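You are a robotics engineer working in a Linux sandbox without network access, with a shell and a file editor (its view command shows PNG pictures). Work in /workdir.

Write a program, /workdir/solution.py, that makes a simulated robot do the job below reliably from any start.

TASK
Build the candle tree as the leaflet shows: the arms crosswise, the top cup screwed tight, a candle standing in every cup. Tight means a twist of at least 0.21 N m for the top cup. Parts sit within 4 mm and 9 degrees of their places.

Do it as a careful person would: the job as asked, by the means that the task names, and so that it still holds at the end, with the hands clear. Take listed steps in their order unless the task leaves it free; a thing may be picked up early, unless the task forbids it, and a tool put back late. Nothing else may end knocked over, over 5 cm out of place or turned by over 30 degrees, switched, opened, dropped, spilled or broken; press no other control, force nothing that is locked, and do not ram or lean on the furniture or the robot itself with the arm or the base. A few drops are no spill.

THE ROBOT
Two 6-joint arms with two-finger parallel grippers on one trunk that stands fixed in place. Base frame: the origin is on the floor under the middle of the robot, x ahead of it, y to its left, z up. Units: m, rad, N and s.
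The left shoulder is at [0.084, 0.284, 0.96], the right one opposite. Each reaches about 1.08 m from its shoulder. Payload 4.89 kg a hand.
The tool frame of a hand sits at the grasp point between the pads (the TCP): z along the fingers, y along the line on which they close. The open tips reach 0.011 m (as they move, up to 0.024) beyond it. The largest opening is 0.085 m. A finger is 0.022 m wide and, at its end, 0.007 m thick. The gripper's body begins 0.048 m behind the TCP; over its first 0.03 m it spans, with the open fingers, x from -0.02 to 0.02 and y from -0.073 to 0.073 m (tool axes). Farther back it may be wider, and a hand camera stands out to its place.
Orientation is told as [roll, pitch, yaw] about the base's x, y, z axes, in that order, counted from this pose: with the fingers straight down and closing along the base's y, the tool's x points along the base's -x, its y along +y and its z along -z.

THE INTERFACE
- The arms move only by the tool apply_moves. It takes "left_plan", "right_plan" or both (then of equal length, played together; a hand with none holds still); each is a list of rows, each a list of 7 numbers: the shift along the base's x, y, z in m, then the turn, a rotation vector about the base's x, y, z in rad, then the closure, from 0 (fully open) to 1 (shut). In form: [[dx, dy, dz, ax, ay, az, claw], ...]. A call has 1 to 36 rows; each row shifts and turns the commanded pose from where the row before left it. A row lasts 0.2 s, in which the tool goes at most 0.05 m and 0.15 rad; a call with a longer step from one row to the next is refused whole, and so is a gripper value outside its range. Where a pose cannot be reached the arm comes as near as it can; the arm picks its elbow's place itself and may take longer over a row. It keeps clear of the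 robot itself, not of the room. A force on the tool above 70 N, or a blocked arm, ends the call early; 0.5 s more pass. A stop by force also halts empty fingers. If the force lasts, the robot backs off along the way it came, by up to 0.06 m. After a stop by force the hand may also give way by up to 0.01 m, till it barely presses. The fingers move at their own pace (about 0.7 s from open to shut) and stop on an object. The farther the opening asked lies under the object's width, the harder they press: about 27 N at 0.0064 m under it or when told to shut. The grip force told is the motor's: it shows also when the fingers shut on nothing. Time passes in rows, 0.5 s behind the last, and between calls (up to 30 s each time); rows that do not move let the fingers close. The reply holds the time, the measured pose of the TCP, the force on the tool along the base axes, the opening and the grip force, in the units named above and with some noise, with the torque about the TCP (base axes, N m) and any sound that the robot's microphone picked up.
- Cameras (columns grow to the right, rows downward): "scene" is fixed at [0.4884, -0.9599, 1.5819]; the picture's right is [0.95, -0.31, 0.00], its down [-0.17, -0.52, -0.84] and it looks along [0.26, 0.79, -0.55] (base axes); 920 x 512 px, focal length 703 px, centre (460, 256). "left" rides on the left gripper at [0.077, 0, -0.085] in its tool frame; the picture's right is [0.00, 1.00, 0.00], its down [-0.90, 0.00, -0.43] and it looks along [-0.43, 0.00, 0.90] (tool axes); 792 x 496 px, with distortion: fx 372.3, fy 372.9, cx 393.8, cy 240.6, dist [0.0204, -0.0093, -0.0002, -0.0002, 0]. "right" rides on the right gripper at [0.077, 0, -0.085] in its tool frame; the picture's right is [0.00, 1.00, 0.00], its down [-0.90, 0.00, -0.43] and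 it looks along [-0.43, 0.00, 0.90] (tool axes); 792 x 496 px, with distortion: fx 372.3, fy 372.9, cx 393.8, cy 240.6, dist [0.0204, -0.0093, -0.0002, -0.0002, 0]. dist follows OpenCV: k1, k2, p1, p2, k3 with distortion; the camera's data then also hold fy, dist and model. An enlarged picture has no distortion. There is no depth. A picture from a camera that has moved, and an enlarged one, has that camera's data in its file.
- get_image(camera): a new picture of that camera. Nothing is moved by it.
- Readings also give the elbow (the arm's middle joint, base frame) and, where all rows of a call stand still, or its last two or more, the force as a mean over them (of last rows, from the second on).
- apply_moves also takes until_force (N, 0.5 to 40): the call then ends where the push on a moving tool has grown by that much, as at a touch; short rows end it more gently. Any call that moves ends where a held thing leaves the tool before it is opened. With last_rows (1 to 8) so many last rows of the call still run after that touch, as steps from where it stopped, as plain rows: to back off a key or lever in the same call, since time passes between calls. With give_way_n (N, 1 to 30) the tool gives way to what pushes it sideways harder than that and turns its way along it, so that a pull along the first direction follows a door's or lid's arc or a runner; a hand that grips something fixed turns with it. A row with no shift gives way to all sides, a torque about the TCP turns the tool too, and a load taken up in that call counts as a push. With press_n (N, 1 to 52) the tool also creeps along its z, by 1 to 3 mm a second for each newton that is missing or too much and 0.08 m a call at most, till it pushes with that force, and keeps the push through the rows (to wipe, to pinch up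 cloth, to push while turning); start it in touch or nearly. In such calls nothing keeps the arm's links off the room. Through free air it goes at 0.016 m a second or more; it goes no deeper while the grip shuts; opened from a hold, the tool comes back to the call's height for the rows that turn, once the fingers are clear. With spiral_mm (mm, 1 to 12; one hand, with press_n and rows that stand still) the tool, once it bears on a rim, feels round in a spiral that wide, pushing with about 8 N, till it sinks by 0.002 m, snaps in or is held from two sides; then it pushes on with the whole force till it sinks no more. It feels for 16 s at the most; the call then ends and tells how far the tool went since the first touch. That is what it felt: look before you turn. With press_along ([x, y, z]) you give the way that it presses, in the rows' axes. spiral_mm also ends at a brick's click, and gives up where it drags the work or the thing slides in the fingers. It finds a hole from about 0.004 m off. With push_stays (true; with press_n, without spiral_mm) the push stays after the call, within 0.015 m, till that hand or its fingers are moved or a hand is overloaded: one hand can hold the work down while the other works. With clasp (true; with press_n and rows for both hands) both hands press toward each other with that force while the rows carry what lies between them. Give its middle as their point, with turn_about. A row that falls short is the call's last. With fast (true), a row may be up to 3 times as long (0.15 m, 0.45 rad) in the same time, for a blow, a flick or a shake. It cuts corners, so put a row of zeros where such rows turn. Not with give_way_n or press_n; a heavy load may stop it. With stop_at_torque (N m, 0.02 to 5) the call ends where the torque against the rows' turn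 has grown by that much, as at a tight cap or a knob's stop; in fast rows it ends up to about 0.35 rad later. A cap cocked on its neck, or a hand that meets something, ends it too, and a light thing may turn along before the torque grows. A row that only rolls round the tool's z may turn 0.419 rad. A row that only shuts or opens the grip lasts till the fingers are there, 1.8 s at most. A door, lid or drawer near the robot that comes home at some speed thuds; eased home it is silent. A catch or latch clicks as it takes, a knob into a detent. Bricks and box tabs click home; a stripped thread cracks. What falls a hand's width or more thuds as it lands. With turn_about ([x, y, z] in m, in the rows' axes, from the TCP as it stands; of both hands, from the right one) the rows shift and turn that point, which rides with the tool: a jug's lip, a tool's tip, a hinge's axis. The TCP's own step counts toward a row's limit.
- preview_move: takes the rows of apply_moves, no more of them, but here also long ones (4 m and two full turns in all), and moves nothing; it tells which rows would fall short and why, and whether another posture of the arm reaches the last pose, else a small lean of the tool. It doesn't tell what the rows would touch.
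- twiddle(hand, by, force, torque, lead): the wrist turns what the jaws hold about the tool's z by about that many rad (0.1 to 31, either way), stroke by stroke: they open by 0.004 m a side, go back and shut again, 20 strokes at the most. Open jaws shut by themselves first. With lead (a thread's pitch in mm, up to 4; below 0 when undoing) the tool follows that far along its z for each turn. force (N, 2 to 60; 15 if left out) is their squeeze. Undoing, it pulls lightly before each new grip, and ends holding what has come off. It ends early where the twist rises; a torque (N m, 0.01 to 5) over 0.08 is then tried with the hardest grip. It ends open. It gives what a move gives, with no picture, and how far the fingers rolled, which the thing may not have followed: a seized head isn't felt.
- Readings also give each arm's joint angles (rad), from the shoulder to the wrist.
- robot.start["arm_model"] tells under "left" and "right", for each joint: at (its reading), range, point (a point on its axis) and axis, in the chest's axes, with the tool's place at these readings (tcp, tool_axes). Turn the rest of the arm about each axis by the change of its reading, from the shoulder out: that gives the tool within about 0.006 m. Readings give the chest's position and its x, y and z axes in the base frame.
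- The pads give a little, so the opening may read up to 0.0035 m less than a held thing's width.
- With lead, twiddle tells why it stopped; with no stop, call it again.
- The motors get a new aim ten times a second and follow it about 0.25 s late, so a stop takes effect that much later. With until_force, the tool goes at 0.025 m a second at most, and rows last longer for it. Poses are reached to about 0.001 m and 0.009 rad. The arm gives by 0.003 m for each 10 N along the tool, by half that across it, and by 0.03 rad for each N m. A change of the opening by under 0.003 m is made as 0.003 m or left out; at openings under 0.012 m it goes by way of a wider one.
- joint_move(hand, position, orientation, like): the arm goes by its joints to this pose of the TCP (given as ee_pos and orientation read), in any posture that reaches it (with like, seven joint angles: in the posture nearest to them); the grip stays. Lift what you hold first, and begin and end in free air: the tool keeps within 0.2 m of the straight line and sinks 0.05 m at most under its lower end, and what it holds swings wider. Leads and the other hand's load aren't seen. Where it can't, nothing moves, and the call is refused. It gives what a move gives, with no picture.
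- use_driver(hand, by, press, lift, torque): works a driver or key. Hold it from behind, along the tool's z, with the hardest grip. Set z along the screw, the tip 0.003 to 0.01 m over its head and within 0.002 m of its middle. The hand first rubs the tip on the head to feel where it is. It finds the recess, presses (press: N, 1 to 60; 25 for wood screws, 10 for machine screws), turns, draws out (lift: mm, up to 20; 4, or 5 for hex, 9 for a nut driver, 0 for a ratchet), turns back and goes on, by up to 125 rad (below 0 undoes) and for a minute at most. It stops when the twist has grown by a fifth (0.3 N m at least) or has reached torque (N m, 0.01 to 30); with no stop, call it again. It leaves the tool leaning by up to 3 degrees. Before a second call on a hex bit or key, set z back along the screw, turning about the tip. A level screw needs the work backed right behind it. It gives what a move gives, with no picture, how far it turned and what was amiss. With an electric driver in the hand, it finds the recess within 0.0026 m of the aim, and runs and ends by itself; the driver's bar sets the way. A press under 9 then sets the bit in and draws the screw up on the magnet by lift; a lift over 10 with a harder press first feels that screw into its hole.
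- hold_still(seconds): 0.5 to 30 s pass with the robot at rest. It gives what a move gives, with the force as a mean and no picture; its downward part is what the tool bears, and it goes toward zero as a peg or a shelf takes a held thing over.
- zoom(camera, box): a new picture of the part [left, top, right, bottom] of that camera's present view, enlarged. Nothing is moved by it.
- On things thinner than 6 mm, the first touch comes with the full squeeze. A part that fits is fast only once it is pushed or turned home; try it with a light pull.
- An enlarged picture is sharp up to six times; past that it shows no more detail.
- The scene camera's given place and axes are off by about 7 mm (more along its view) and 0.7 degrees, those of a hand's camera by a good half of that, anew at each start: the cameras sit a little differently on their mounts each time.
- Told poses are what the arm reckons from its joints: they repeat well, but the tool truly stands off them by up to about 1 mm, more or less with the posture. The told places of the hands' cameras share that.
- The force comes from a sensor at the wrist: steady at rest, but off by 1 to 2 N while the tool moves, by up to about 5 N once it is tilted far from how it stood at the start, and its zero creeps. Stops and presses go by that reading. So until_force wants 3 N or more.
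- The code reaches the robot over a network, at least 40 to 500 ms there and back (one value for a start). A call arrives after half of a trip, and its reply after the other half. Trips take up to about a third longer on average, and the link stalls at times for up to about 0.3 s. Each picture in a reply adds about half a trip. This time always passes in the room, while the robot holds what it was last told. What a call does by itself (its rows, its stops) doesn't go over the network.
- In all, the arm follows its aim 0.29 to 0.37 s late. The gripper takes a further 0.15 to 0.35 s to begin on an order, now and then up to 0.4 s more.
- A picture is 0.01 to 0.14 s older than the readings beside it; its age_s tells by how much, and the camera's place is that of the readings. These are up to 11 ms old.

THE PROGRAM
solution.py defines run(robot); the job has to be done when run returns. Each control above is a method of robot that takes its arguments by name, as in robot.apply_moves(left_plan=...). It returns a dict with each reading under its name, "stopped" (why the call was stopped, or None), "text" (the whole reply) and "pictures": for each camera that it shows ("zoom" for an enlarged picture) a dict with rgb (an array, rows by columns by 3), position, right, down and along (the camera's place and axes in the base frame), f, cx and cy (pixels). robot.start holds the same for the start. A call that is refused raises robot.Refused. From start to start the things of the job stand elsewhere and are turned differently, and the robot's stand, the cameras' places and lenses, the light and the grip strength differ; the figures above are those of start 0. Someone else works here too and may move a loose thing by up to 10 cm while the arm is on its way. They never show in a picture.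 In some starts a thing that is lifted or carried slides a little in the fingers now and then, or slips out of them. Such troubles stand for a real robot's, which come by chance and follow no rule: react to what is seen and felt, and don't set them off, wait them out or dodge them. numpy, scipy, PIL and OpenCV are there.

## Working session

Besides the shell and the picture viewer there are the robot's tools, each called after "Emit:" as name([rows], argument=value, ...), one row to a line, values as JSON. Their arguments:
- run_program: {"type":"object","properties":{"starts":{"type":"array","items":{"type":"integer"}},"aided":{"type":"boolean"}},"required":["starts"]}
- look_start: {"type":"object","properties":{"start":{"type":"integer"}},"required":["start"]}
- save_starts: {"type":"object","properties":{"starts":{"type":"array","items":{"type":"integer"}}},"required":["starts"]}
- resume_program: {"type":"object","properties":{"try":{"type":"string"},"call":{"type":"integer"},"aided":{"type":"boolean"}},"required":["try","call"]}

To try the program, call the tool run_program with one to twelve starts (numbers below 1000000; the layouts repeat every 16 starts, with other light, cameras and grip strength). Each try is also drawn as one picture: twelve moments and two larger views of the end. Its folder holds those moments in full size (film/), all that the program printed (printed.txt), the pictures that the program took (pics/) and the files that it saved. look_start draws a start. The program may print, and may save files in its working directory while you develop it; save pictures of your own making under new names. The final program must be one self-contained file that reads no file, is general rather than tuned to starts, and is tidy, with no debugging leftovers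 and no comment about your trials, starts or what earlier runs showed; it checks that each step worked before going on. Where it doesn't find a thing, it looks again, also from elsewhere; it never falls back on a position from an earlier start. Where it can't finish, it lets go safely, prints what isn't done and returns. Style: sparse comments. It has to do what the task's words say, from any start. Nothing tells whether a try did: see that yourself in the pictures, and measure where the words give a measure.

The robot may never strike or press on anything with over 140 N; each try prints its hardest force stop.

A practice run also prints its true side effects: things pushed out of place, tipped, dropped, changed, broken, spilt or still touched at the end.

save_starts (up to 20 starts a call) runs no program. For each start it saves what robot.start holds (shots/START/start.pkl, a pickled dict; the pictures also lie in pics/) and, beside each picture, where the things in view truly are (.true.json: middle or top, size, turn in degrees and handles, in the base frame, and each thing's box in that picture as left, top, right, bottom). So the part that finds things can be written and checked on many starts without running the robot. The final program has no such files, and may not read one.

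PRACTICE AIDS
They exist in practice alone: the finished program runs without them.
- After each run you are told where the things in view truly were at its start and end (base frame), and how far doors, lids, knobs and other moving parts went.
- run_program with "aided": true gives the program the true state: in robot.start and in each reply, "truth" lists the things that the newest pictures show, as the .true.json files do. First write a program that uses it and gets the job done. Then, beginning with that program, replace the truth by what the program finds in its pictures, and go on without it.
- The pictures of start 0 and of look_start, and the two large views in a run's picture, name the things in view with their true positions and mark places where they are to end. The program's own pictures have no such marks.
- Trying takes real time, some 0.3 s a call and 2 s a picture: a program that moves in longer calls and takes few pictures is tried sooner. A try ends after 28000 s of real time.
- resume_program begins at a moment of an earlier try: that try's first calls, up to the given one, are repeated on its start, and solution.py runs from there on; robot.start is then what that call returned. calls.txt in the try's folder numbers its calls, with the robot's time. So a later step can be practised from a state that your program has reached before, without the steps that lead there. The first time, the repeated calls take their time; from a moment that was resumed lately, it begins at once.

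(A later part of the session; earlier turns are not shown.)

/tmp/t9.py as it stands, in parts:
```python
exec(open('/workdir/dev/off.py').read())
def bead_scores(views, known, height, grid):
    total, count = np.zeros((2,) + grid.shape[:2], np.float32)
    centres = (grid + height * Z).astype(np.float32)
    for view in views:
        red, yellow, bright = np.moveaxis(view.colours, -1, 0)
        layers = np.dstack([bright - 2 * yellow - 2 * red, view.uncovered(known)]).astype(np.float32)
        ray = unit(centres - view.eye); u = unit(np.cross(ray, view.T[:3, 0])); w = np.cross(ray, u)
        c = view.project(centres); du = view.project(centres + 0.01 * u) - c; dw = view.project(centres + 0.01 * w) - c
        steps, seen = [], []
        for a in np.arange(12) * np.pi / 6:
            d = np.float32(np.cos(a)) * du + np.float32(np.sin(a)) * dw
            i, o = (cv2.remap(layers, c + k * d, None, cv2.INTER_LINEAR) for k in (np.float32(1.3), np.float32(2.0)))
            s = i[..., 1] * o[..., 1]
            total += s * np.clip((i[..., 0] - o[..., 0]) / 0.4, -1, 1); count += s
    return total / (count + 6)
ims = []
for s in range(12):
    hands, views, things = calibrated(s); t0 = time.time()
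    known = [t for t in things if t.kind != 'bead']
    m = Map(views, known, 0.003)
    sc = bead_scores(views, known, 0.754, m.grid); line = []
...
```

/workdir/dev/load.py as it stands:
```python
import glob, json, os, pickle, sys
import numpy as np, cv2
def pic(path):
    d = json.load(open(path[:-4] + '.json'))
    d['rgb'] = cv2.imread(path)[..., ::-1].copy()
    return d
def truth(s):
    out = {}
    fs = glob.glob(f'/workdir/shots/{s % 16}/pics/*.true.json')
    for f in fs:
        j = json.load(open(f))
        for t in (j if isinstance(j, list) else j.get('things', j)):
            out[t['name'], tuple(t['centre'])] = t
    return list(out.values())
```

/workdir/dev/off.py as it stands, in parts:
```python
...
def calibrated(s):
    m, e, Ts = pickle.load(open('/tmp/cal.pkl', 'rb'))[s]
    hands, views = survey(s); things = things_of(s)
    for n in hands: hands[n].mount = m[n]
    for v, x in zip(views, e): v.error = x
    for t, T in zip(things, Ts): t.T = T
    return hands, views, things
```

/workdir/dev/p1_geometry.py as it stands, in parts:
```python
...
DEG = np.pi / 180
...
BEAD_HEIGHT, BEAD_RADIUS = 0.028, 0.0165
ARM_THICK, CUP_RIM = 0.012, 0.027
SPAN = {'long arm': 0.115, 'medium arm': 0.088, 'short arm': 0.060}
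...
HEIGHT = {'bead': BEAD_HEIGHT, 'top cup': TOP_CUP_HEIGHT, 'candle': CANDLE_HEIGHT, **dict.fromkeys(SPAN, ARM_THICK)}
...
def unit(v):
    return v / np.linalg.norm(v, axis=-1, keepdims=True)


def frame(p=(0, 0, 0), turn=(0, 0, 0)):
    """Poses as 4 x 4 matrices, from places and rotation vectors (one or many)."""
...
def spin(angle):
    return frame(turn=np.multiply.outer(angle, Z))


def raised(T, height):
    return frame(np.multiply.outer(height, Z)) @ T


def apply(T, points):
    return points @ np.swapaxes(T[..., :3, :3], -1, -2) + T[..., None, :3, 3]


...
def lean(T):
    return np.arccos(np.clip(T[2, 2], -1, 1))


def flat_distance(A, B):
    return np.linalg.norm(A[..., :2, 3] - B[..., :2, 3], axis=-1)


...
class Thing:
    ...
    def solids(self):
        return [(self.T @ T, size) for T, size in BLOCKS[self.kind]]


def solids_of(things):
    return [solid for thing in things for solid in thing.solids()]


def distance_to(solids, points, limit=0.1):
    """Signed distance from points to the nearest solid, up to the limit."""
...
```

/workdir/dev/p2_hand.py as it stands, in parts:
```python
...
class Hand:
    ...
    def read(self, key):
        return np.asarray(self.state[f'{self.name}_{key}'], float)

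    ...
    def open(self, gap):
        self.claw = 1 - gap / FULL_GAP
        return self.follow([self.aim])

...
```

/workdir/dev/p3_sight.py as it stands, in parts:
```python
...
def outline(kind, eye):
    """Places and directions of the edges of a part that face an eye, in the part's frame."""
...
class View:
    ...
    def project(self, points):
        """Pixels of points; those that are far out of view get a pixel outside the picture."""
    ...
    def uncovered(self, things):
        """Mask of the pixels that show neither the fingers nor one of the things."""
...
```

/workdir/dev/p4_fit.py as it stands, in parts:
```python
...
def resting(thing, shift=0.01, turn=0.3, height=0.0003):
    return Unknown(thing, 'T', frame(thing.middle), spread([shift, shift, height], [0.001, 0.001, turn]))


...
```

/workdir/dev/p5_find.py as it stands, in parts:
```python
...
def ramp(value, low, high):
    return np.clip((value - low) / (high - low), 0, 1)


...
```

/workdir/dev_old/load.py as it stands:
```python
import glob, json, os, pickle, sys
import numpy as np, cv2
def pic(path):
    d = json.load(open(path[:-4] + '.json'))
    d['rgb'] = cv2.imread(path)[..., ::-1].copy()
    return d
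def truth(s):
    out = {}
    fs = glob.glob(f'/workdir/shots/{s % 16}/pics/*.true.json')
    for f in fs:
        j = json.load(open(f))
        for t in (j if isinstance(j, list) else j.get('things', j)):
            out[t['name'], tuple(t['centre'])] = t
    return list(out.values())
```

View /tmp/m.png

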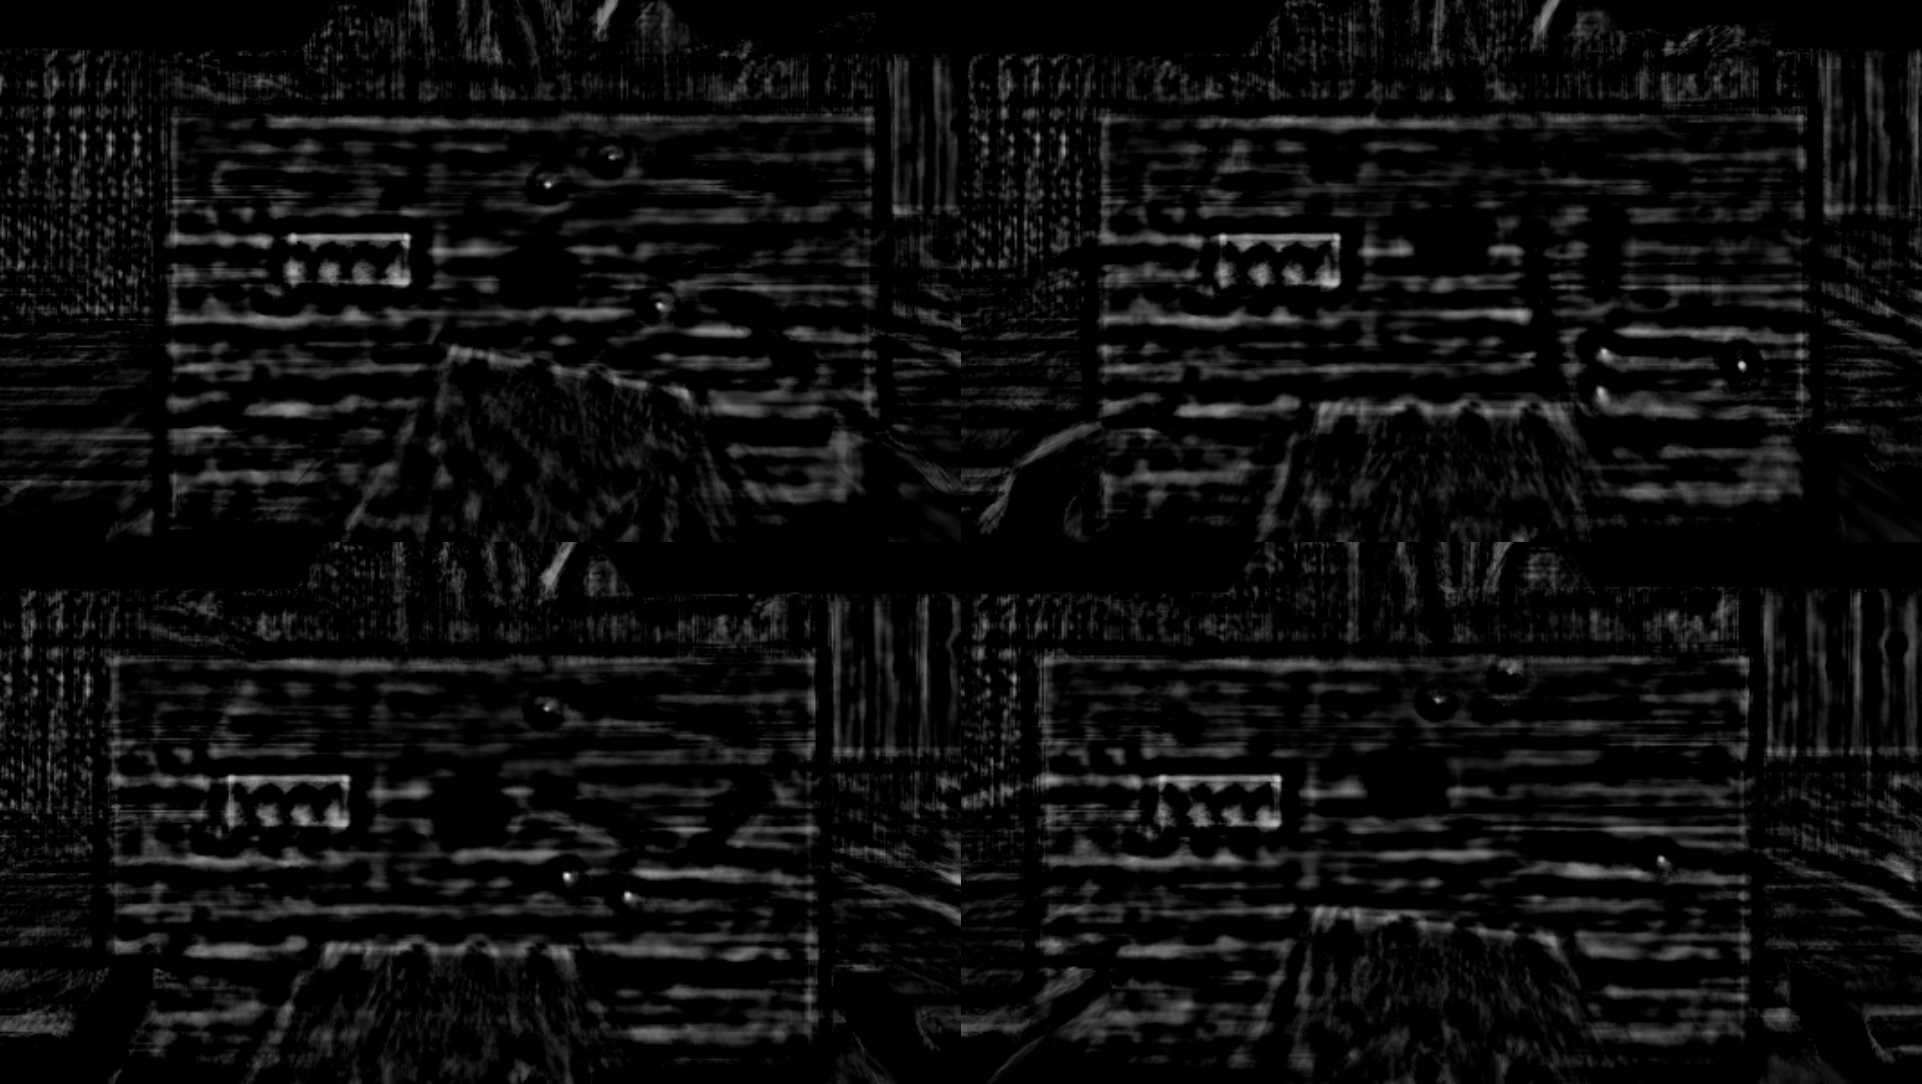

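```bash
cd /workdir && python3 - <<'E'
s = open('/tmp/t9.py').read()
a, b = s.index('def bead_scores'), s.index('ims = []')
s = s[:a] + '''def bead_scores(views, known, height, grid):
    total, count = np.zeros((2,) + grid.shape[:2], np.float32)
    centres = (grid + height * Z).astype(np.float32)
    for view in views:
        red, yellow, bright = np.moveaxis(view.colours, -1, 0)
        pale = (bright - 2 * yellow - 2 * red).astype(np.float32)
        pale = cv2.GaussianBlur(pale, (0, 0), 0.8) - cv2.GaussianBlur(pale, (0, 0), 3)
        gy, gx = np.gradient(pale)
        mask = view.uncovered(known)
        ray = unit(centres - view.eye); u = unit(np.cross(view.T[:3, 1], ray)); w = np.cross(ray, u)
        c = view.project(centres); du = view.project(centres + BEAD_RADIUS * u) - c; dw = view.project(centres + BEAD_RADIUS * w) - c
        for a in np.arange(16, dtype=np.float32) * np.float32(np.pi / 8):
            step = cv2.dilate(ramp(-gx * np.cos(a) - gy * np.sin(a), 0.01, 0.035), np.ones((4, 4))) 
            e = cv2.remap(np.dstack([step * mask, mask]), c + np.cos(a) * du + np.sin(a) * dw, None, cv2.INTER_LINEAR)
            total += e[..., 0]; count += e[..., 1]
    return total / (count + 6)
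''' + s[b:]
s = s.replace("    m = Map(views, known, 0.003)", """    (x, y), size, a = cv2.minAreaRect(np.float32([t.T[:2, 3] for t in things if t.kind == 'candle'])); known.append(Thing('rack', frame([x, y, 0.74], (a + 90 * (size[0] < size[1])) * DEG * Z)))
    m = Map(views, known, 0.0025, (0.85, 0.08), (0.52, 1.1))""")
open('/tmp/t9.py', 'w').write(s)
E
python3 /tmp/t9.py
```

```text
0 0.95(1) 0.93(2) 0.90(3) 0.81 0.81 0.79 0.78 0.77 0.75 0.75 0.75 0.74 0.8
1 0.93(1) 0.93(2) 0.90(2) 0.84 0.84 0.82 0.80 0.80 0.79 0.77 0.76 0.74 0.8
2 0.95(1) 0.86(4) 0.85 0.85(2) 0.81 0.79 0.79 0.78 0.76 0.76 0.76 0.75 0.8
3 0.92(3) 0.90(6) 0.84(6) 0.83 0.81 0.80 0.79 0.79 0.76 0.76 0.75 0.75 0.8
4 0.96(2) 0.95(2) 0.93(3) 0.86 0.84 0.83 0.82 0.81 0.81 0.80 0.80 0.80 0.8
5 0.93(2) 0.93(2) 0.88(5) 0.85 0.84 0.84 0.84 0.83 0.83 0.83 0.82 0.82 0.8
6 0.95(2) 0.94(1) 0.91(2) 0.84 0.84 0.84 0.83 0.83 0.82 0.81 0.80 0.76 0.8
7 0.95(1) 0.95(2) 0.89(4) 0.82 0.80 0.79 0.78 0.77 0.76 0.75 0.75 0.74 0.9
8 0.94(2) 0.94(2) 0.91(4) 0.82 0.79 0.78 0.76 0.76 0.76 0.73 0.70 0.70 0.8
9 0.95(1) 0.92(2) 0.85 0.83 0.83(2) 0.83 0.81 0.81 0.81 0.80 0.80 0.80 0.9
10 0.94(3) 0.94(1) 0.94(2) 0.86 0.85 0.83 0.81 0.79 0.79 0.79 0.78 0.78 0.9
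11 0.91(4) 0.89(1) 0.86(2) 0.86 0.84 0.83 0.83 0.83 0.82 0.81 0.80 0.79 0.9
```

View /tmp/m.png

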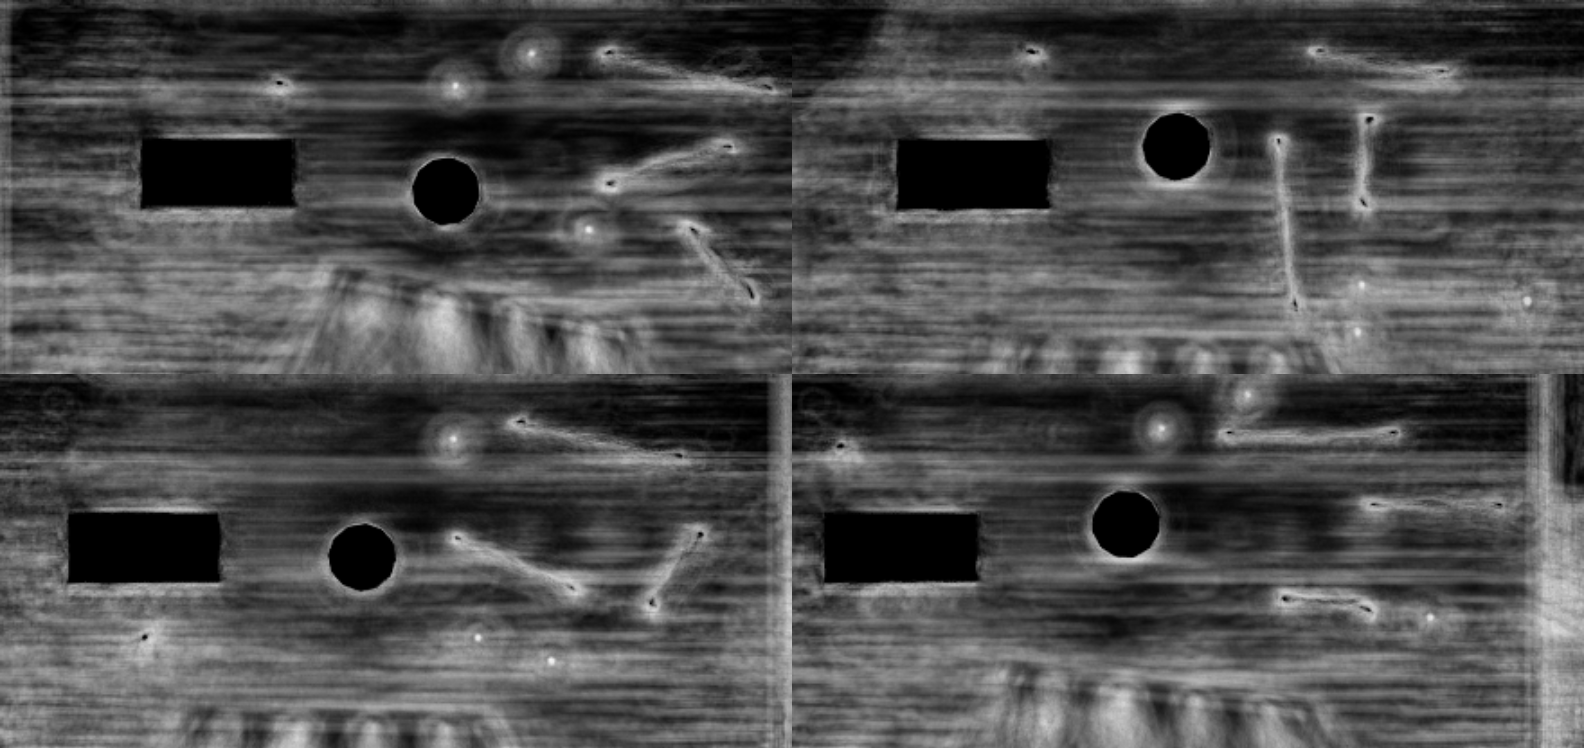

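```bash
cd /workdir && cat > dev/p5_find.py <<'E'


SEEN = 0.5  # share of an outline that must lie on edges for a part to count as seen


def ramp(value, low, high):
    return np.clip((value - low) / (high - low), 0, 1)


def likeness(kind, colours):
    """How much each pixel looks like the stuff that a thing is made of."""
    red, yellow, bright = np.moveaxis(colours, -1, 0)
    if kind == 'table':
        return ramp(bright, -1.5, 0)
    if kind == 'leaflet':
        return ramp(-yellow, 0.2, 0.3) * ramp(bright, 0, 0.3)
    if kind == 'candle':
        return ramp(yellow, 0.15, 0.35) * ramp(-red, -0.17, -0.07)
    brass = ramp(yellow, 0.35, 0.65) * ramp(red, 0.08, 0.2)
    paint = ramp(red - yellow, 0.35, 0.6)
    return brass if kind == 'top cup' else paint if kind == 'foot' else np.maximum(paint, brass)


def marks(kind):
    """Points within a thing, and how far beside them its surroundings begin."""
    if kind == 'leaflet':
        return np.array([x * X + s * (SHEET[2] - SHEET[1]) for x in np.linspace(-0.2, 0.2, 9) for s in (0.04, 0.3, 0.55)]), 0.025
    if kind in SPAN:
        return np.array([[x, y, 0.01] for x in np.linspace(-1, 1, 13) * (SPAN[kind] + 0.006) for y in (-0.005, 0.005)]), 0.018
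    if kind == 'candle':
        return np.array([[x, 0, z] for z in (0.026, 0.042, 0.058, 0.072) for x in (-0.003, 0.003)]), 0.02
    height, radius = (0.018, 0.044) if kind == 'foot' else (0.016, 0.009)
    return rim(height, radius)[::3, 0], 0.016 + radius / 4


def rests(kind):
    """The ways in which a part can rest on the table, upright first."""
    if kind in ('foot', 'leaflet'):
        return [np.eye(4)]
    if kind in SPAN:
        return [np.eye(4), frame(CUP_RIM * Z, np.pi * X), frame([0, ARM_THICK / 2, 0.015], np.pi / 2 * X)]
    lying = frame([-HEIGHT[kind] / 2, 0, WIDTH[kind] / 2], np.pi / 2 * Y)
    return [np.eye(4), lying] + [frame(HEIGHT[kind] * Z, np.pi * X)] * (kind == 'top cup')


class Map:
    """What some views show over the table, seen from above, leaving out the known things."""

    def __init__(self, views, known, cell, low=(0.4, -0.75), high=(1.3, 0.85)):
        self.views, self.cell = views, cell
        xs, ys = (np.arange(a, b, cell) for a, b in zip(low, high))
        self.grid = np.stack(np.broadcast_arrays(xs[:, None], ys, 0.0), -1)
        self.masks = [view.uncovered(known) for view in views]
        self.solids = solids_of(known)

    def votes(self, kind, height):
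        """Mean likeness at a height, and whether any view shows the place."""
        total = 0
        for view, mask in zip(self.views, self.masks):
            layers = np.dstack([likeness(kind, view.colours) * mask, mask]).astype(np.float32)
            total = total + cv2.remap(layers, view.project(self.grid + height * Z), None, cv2.INTER_LINEAR)
        return total[..., 0] / np.maximum(total[..., 1], 1e-3), np.minimum(total[..., 1], 1)

    def bead_scores(self, height):
        """Beads are nearly as pale as the table, so they are told by their sharp round outline."""
        centres, total = self.grid + height * Z, 0
        for view, mask in zip(self.views, self.masks):
            pale = (view.colours @ [-2, -2, 1]).astype(np.float32)
            dy, dx = np.gradient(cv2.GaussianBlur(pale, (0, 0), 0.8) - cv2.GaussianBlur(pale, (0, 0), 3))
            rays = unit(centres - view.eye)
            right = unit(np.cross(view.T[:3, 1], rays))
            middle, u, v = (view.project(centres + BEAD_RADIUS * d) for d in (0, right, np.cross(rays, right)))
            for c, s in spin(np.arange(16) * np.pi / 8)[:, :2, 0].astype(np.float32):
                step = cv2.dilate(ramp(-c * dx - s * dy, 0.015, 0.05), np.ones((4, 4)))
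                total = total + cv2.remap(np.dstack([step * mask, mask]), middle + c * (u - middle) + s * (v - middle), None, cv2.INTER_LINEAR)
        return total[..., 0] / (total[..., 1] + 6) * (distance_to(self.solids, centres) > 0.012)

    def colour_scores(self, kind, rest):
        """Likeness within a thing less that around it, at the best turn for each place."""
        inside, reach = marks(kind)
        inside = apply(rest, inside)
        around = (inside[:, None] + reach * spin(np.arange(8) * np.pi / 4)[:, :3, 0]).reshape(-1, 3)
        around = around[distance_to(Thing(kind, rest).solids(), around) > 0.005]
        points, n = np.vstack([inside, around[::len(around) // 40 + 1]]), len(inside)
        heights, layer = np.unique(np.round(points[:, 2] / 0.004), return_inverse=True)
        votes, seen = np.array([self.votes(kind, height * 0.004) for height in heights]).swapaxes(0, 1)
        cells = np.argwhere(cv2.blur(votes[layer[np.linalg.norm(inside[:, :2], axis=1).argmin()]], (7, 7)) > 0.25)
        turns = np.arange(1 if kind in WIDTH and abs(rest[2, 2]) > 0.9 else 72) * 5 * DEG
        scores = np.zeros((len(turns), *self.grid.shape[:2]), np.float32)
        for score, offsets in zip(scores, apply(spin(turns), points)):
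            at = np.clip(cells[:, None] + np.round(offsets[:, :2] / self.cell).astype(int), 0, np.array(score.shape) - 1)
            weight = seen[layer, at[..., 0], at[..., 1]]
            value = weight * votes[layer, at[..., 0], at[..., 1]]
            score[tuple(cells.T)] = (value[:, :n].sum(1) / np.maximum(weight[:, :n].sum(1), 0.7 * n)
                                     - (value[:, n:].sum(1) + 1) / (weight[:, n:].sum(1) + 2))
        return scores.max(0), turns[scores.argmax(0)]

    def matches(self, kind, rest, count):
        """Poses that may suit a thing which rests as given (its height included), the likeliest first."""
        if kind == 'bead':
            score, turn = self.bead_scores(Thing(kind, rest).middle[2]), np.zeros(self.grid.shape[:2])
        else:
            score, turn = self.colour_scores(kind, rest)
        extra_turns = spin(np.arange(8 if kind == 'bead' and lean(rest) > 1 else 1) * np.pi / 8)
        for _ in range(count):
            best = np.unravel_index(score.argmax(), score.shape)
            if score[best] > 0.15:
                yield from frame(self.grid[best], turn[best] * Z) @ extra_turns @ rest
            score[np.linalg.norm(self.grid - self.grid[best], axis=2) < max(0.02, 5 * self.cell)] = 0


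class Table:
    def __init__(self, height):
        self.height = height
        self.low, self.high = np.array([0.4, -0.75]), np.array([1.3, 0.85])

    def find_edges(self, views, known):
        """The front edge and the ends are the sharpest drops in brightness outside the known things."""
        plan = Map(views, known, 0.005)
        bright, seen = plan.votes('table', self.height)
        bright[seen < 0.5] = np.nan
        middles = np.array([thing.middle[:2] for thing in known])
        xs, ys = plan.grid[:, 0, 0], plan.grid[0, :, 1]
        rise = np.median(np.nan_to_num(bright[4:] - bright[:-4])[:, np.abs(ys - middles[:, 1].mean()) < 0.4], 1)
        front = xs[2:-2][(rise * (xs[2:-2] < middles[:, 0].min())).argmax()]
        rise = np.median(np.nan_to_num(bright[:, 4:] - bright[:, :-4])[np.abs(xs - front - 0.17) < 0.15], 0)
        self.low = np.array([front, ys[2:-2][(rise * (ys[2:-2] < middles[:, 1].min())).argmax()]])
        self.high[1] = ys[2:-2][(rise * (ys[2:-2] > middles[:, 1].max())).argmin()]

    def margin(self, T):
        return np.minimum(T[..., :2, 3] - self.low, self.high - T[..., :2, 3]).min(-1)


def find(kind, views, known, table, count=1, ways=None, near=None):
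    """The best-fitting things of a kind that the views show besides the known ones."""
    low, high = table.low, table.high
    if near is not None:
        low, high = np.maximum(low, near[:2] - 0.25), np.minimum(high, near[:2] + 0.25)
    plan = Map(views, known, 0.008 if kind == 'leaflet' else 0.0025, low - 0.02, high + 0.02)
    found = []
    for rest in ways or rests(kind):
        for T in plan.matches(kind, raised(rest, table.height), count + 4):
            thing = Thing(kind, T)
            found.append((fit(views, [resting(thing, turn=0.5)], 1.6 * plan.cell, known)[0], thing))
    found.sort(key=lambda pair: -pair[0])
    note('find', kind, [(round(q, 2), t.middle.round(3), round(lean(t.T) / DEG)) for q, t in found[max(count - 2, 0):count + 1]])  #dev
    things = []
    for support, thing in found:
        if support > SEEN and all(np.linalg.norm(thing.middle - other.middle) > 0.018 for other in things):
            things.append(thing)
    return things[:count]
E
python3 - <<'E'
s = open('/workdir/dev/p1_geometry.py').read()
s = s.replace("TIGHT = ", "WIDTH = {'bead': 0.032, 'top cup': 0.0316, 'candle': 0.02, 'foot': 0.008}  # where the fingers take it\nTIGHT = ")
open('/workdir/dev/p1_geometry.py', 'w').write(s)
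E
cat > /tmp/t3.py <<'E'
exec(open('/workdir/dev/off.py').read())
def note(*a): line.append(a[1][:4] + ' ' + ' '.join(f'{q:.2f}' for q, _, _ in a[2]))
for s in map(int, sys.argv[1:]):
    hands, views, things = calibrated(s); t0 = time.time(); line = []
    known = [t for t in things if t.kind == 'foot']
    table = Table(0.74)
    bad = []
    for kind, n in (('leaflet', 1), ('long arm', 1), ('medium arm', 1), ('short arm', 1), ('candle', 7), ('top cup', 1), ('bead', 3)):
        if kind == 'bead': table.find_edges(views, known)
        f = find(kind, views, known, table, n, [frame([0, 0, 0.006 * (kind == 'candle')])])
        if len(f) < n or any(min([flat_distance(t.T, o.T) for o in things if o.kind == kind] or [0]) > 0.001 for t in f): bad.append(kind)
        known += f
        if kind == 'candle':
            (x, y), size, a = cv2.minAreaRect(np.float32([t.T[:2, 3] for t in f])); known.append(Thing('rack', frame([x, y, 0.74], (a + 90 * (size[0] < size[1])) * DEG * Z)))
    print(s, *line, 'BAD' * bool(bad), bad, round(time.time() - t0), table.low, table.high[1].round(3))
E
python3 /tmp/t3.py 0 1 2 3 4 5 > /tmp/a.txt & python3 /tmp/t3.py 6 7 8 9 10 11 > /tmp/b.txt; wait; cat /tmp/a.txt /tmp/b.txt
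```

```text
0 leaf 0.65 0.48 long 0.76 0.46 medi 0.70 0.41 shor 0.71 0.31 cand 0.57 0.55 0.40 top  0.70 0.29 bead 0.69 0.65 0.35  [] 13 [ 0.635 -0.53 ] 0.665
1 leaf 0.65 0.45 long 0.79 0.39 medi 0.78 0.63 shor 0.74 0.40 cand 0.57 0.56 0.38 top  0.77 0.29 bead 0.77 0.74 0.34  [] 13 [ 0.585 -0.485] 0.72
2 leaf 0.69 0.53 long 0.78 0.40 medi 0.79 0.34 shor 0.76 0.34 cand 0.61 0.59 0.42 top  0.71 0.36 bead 0.75 0.71 0.39  [] 14 [ 0.585 -0.475] 0.72
3 leaf 0.60 0.51 long 0.76 0.45 medi 0.75 0.40 shor 0.75 0.38 cand 0.56 0.54 0.49 top  0.71 0.38 bead 0.72 0.71 0.37 BAD ['bead'] 13 [ 0.585 -0.53 ] 0.67
4 leaf 0.67 0.53 long 0.78 0.46 medi 0.78 0.43 shor 0.75 0.34 cand 0.61 0.54 0.41 top  0.74 0.58 bead 0.75 0.67 0.47  [] 13 [ 0.585 -0.525] 0.665
5 leaf 0.69 0.49 long 0.76 0.44 medi 0.77 0.41 shor 0.74 0.35 cand 0.57 0.55 0.40 top  0.70 0.36 bead 0.70 0.68 0.34  [] 13 [ 0.625 -0.44 ] 0.765
6 leaf 0.68 0.54 long 0.80 0.45 medi 0.77 0.37 shor 0.79 0.37 cand 0.59 0.59 0.51 top  0.74 0.30 bead 0.77 0.77 0.42  [] 13 [ 0.585 -0.585] 0.615
7 leaf 0.65 0.45 long 0.79 0.49 medi 0.78 0.43 shor 0.75 0.31 cand 0.59 0.57 0.40 top  0.75 0.33 bead 0.75 0.70 0.36  [] 11 [ 0.635 -0.485] 0.715
8 leaf 0.68 0.53 long 0.80 0.41 medi 0.75 0.32 shor 0.74 0.39 cand 0.61 0.61 0.37 top  0.79 0.27 bead 0.74 0.69 0.37  [] 13 [ 0.58  -0.535] 0.665
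9 leaf 0.72 0.56 long 0.79 0.49 medi 0.80 0.44 shor 0.78 0.40 cand 0.63 0.58 0.35 top  0.76 0.37 bead 0.73 0.72 0.37  [] 14 [ 0.585 -0.425] 0.765
10 leaf 0.71 0.54 long 0.79 0.42 medi 0.81 0.38 shor 0.77 0.46 cand 0.60 0.59 0.55 top  0.76 0.34 bead 0.78 0.77 0.45  [] 13 [ 0.585 -0.635] 0.57
11 leaf 0.66 0.52 long 0.80 0.44 medi 0.80 0.41 shor 0.75 0.36 cand 0.60 0.59 0.57 top  0.75 0.31 bead 0.74 0.74 0.39  [] 13 [ 0.585 -0.63 ] 0.57
```

```bash
cd /workdir; ls; ls dev; wc -l dev/*.py; cat dev/p1_geometry.py
```

```text
dev
dev_old
pics
runs
shots
solution.py
start0
tools_montage.py
core.py
load.py
log.py
meas.py
mini.py
off.py
p1_geometry.py
p2_hand.py
p3_sight.py
p4_fit.py
p5_find.py
t_phys.py
t_screw.py
t_survey.py
  274 dev/core.py
   14 dev/load.py
    9 dev/log.py
    7 dev/meas.py
   40 dev/mini.py
   56 dev/off.py
  137 dev/p1_geometry.py
  193 dev/p2_hand.py
  201 dev/p3_sight.py
   66 dev/p4_fit.py
  151 dev/p5_find.py
   79 dev/t_phys.py
   21 dev/t_screw.py
   31 dev/t_survey.py
 1279 total
"""Builds the candle tree: bead, long arm, bead, medium arm, bead, short arm, top cup, seven candles."""
import functools
import itertools

import cv2
import numpy as np
from scipy.spatial.transform import Rotation

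X, Y, Z = np.eye(3)
DEG = np.pi / 180

# Sizes of the parts. Each part's origin is the middle of its underside, an arm runs along its x.
DOME, SQUARE_TOP, ROD_TOP = 0.032, 0.147, 0.165
BEAD_HEIGHT, BEAD_RADIUS = 0.028, 0.0165
ARM_THICK, CUP_RIM = 0.012, 0.027
SPAN = {'long arm': 0.115, 'medium arm': 0.088, 'short arm': 0.060}
TOP_CUP_HEIGHT, TOP_CUP_FLOOR = 0.035, 0.020
CANDLE_HEIGHT, RACK_FLOOR, RACK_TOP = 0.084, 0.006, 0.024
STACK = ['bead', 'long arm', 'bead', 'medium arm', 'bead', 'short arm', 'top cup']
HEIGHT = {'bead': BEAD_HEIGHT, 'top cup': TOP_CUP_HEIGHT, 'candle': CANDLE_HEIGHT, **dict.fromkeys(SPAN, ARM_THICK)}
WIDTH = {'bead': 0.032, 'top cup': 0.0316, 'candle': 0.02, 'foot': 0.008}  # where the fingers take it
TIGHT = 0.28  # N m, with a margin over the 0.21 asked for


class Trouble(Exception):
    """A step did not work; it may be tried again after a new look."""


def unit(v):
    return v / np.linalg.norm(v, axis=-1, keepdims=True)


def frame(p=(0, 0, 0), turn=(0, 0, 0)):
    """Poses as 4 x 4 matrices, from places and rotation vectors (one or many)."""
    p, turn = np.broadcast_arrays(np.asarray(p, float), np.asarray(turn, float))
    T = np.zeros(p.shape[:-1] + (4, 4))
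    T[..., :3, :3] = Rotation.from_rotvec(turn.reshape(-1, 3).copy()).as_matrix().reshape(p.shape[:-1] + (3, 3))
    T[..., :3, 3] = p
    T[..., 3, 3] = 1
    return T


def spin(angle):
    return frame(turn=np.multiply.outer(angle, Z))


def raised(T, height):
    return frame(np.multiply.outer(height, Z)) @ T


def apply(T, points):
    return points @ np.swapaxes(T[..., :3, :3], -1, -2) + T[..., None, :3, 3]


def turn_between(A, B):
    return Rotation.from_matrix(B[:3, :3] @ A[:3, :3].T).as_rotvec()


def heading(T):
    return np.arctan2(T[1, 0], T[0, 0])


def lean(T):
    return np.arccos(np.clip(T[2, 2], -1, 1))


def flat_distance(A, B):
    return np.linalg.norm(A[..., :2, 3] - B[..., :2, 3], axis=-1)


def pointing(p, yaw=0.0, tilt=0.0):
    """Tool pose with the fingers leaning from straight down toward yaw."""
    return frame(p) @ spin(yaw) @ frame(turn=np.multiply.outer(np.pi - np.asarray(tilt), Y))


def block(x, low, high, half_x=0.0, half_y=0.0, radius=0.0):
    return frame([x, 0, (low + high) / 2]), np.array([half_x, half_y, (high - low) / 2, radius])


def arm_blocks(span):
    return [block(0, 0, ARM_THICK, span, 0.01), block(0, 0, ARM_THICK, 0.013, 0, 0.014),
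            block(span, 0, CUP_RIM, radius=0.0145), block(-span, 0, CUP_RIM, radius=0.0145)]


BLOCKS = {
    'foot': [block(0, 0, 0.02, radius=0.06), block(0, 0, 0.027, radius=0.028), block(0, 0, ROD_TOP, radius=0.005)],
    'bead': [block(0, 0.005, 0.023, radius=BEAD_RADIUS), block(0, 0, BEAD_HEIGHT, radius=0.011)],
    'top cup': [block(0, 0, TOP_CUP_HEIGHT, radius=0.016)],
    'candle': [block(0, 0, 0.078, radius=0.01), block(0, 0, 0.092, radius=0.003)],
    'rack': [block(0, 0, RACK_TOP, 0.115, 0.058)],
    'leaflet': [(frame(turn=-27 * DEG * X) @ frame([0, 0.05, 0.15]), np.array([0.213, 0.053, 0.153, 0]))],
    **{kind: arm_blocks(span) for kind, span in SPAN.items()},
}


class Thing:
    def __init__(self, kind, T):
        self.kind, self.T = kind, T
        self.seat = None  # pose on the foot, once the part is fitted

    @property
    def middle(self):
        return (self.T @ BLOCKS[self.kind][0][0])[:3, 3]

    def solids(self):
        return [(self.T @ T, size) for T, size in BLOCKS[self.kind]]


def solids_of(things):
    return [solid for thing in things for solid in thing.solids()]


def distance_to(solids, points, limit=0.1):
    """Signed distance from points to the nearest solid, up to the limit."""
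    flat = points.reshape(-1, 3)
    best = np.full(len(flat), limit)
    for T, size in solids:
        q = np.abs(flat @ T[:3, :3] - T[:3, 3] @ T[:3, :3]) - size[:3]
        near = np.flatnonzero(np.maximum(np.maximum(q[:, 0], q[:, 1]) - size[3], q[:, 2]) < best)
        x, y, z = q[near].T
        side = np.hypot(np.maximum(x, 0), np.maximum(y, 0)) + np.minimum(np.maximum(x, y), 0) - size[3]
        d = np.hypot(np.maximum(side, 0), np.maximum(z, 0)) + np.minimum(np.maximum(side, z), 0)
        best[near] = np.minimum(best[near], d)
    return best.reshape(points.shape[:-1])


def part_balls(kind):
    """Balls (x, y, z, radius) that cover a part."""
    if kind in SPAN:
        span = SPAN[kind]
        return np.array([[x, 0, 0.01, 0.014] for x in np.linspace(-span, span, 15)]
                        + [[x, 0, 0.014, 0.018] for x in (-span, span)])
    if kind == 'foot':
        return np.array([[r * np.cos(a), r * np.sin(a), 0.011, 0.011] for r in (0.025, 0.05) for a in np.arange(16) * np.pi / 8])
    if kind == 'candle':
        return np.array([[0, 0, z, 0.012] for z in np.linspace(0.008, 0.078, 7)])
    return np.array([[0, 0, 0.014, 0.017] if kind == 'bead' else [0, 0, 0.0175, 0.022]])
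```

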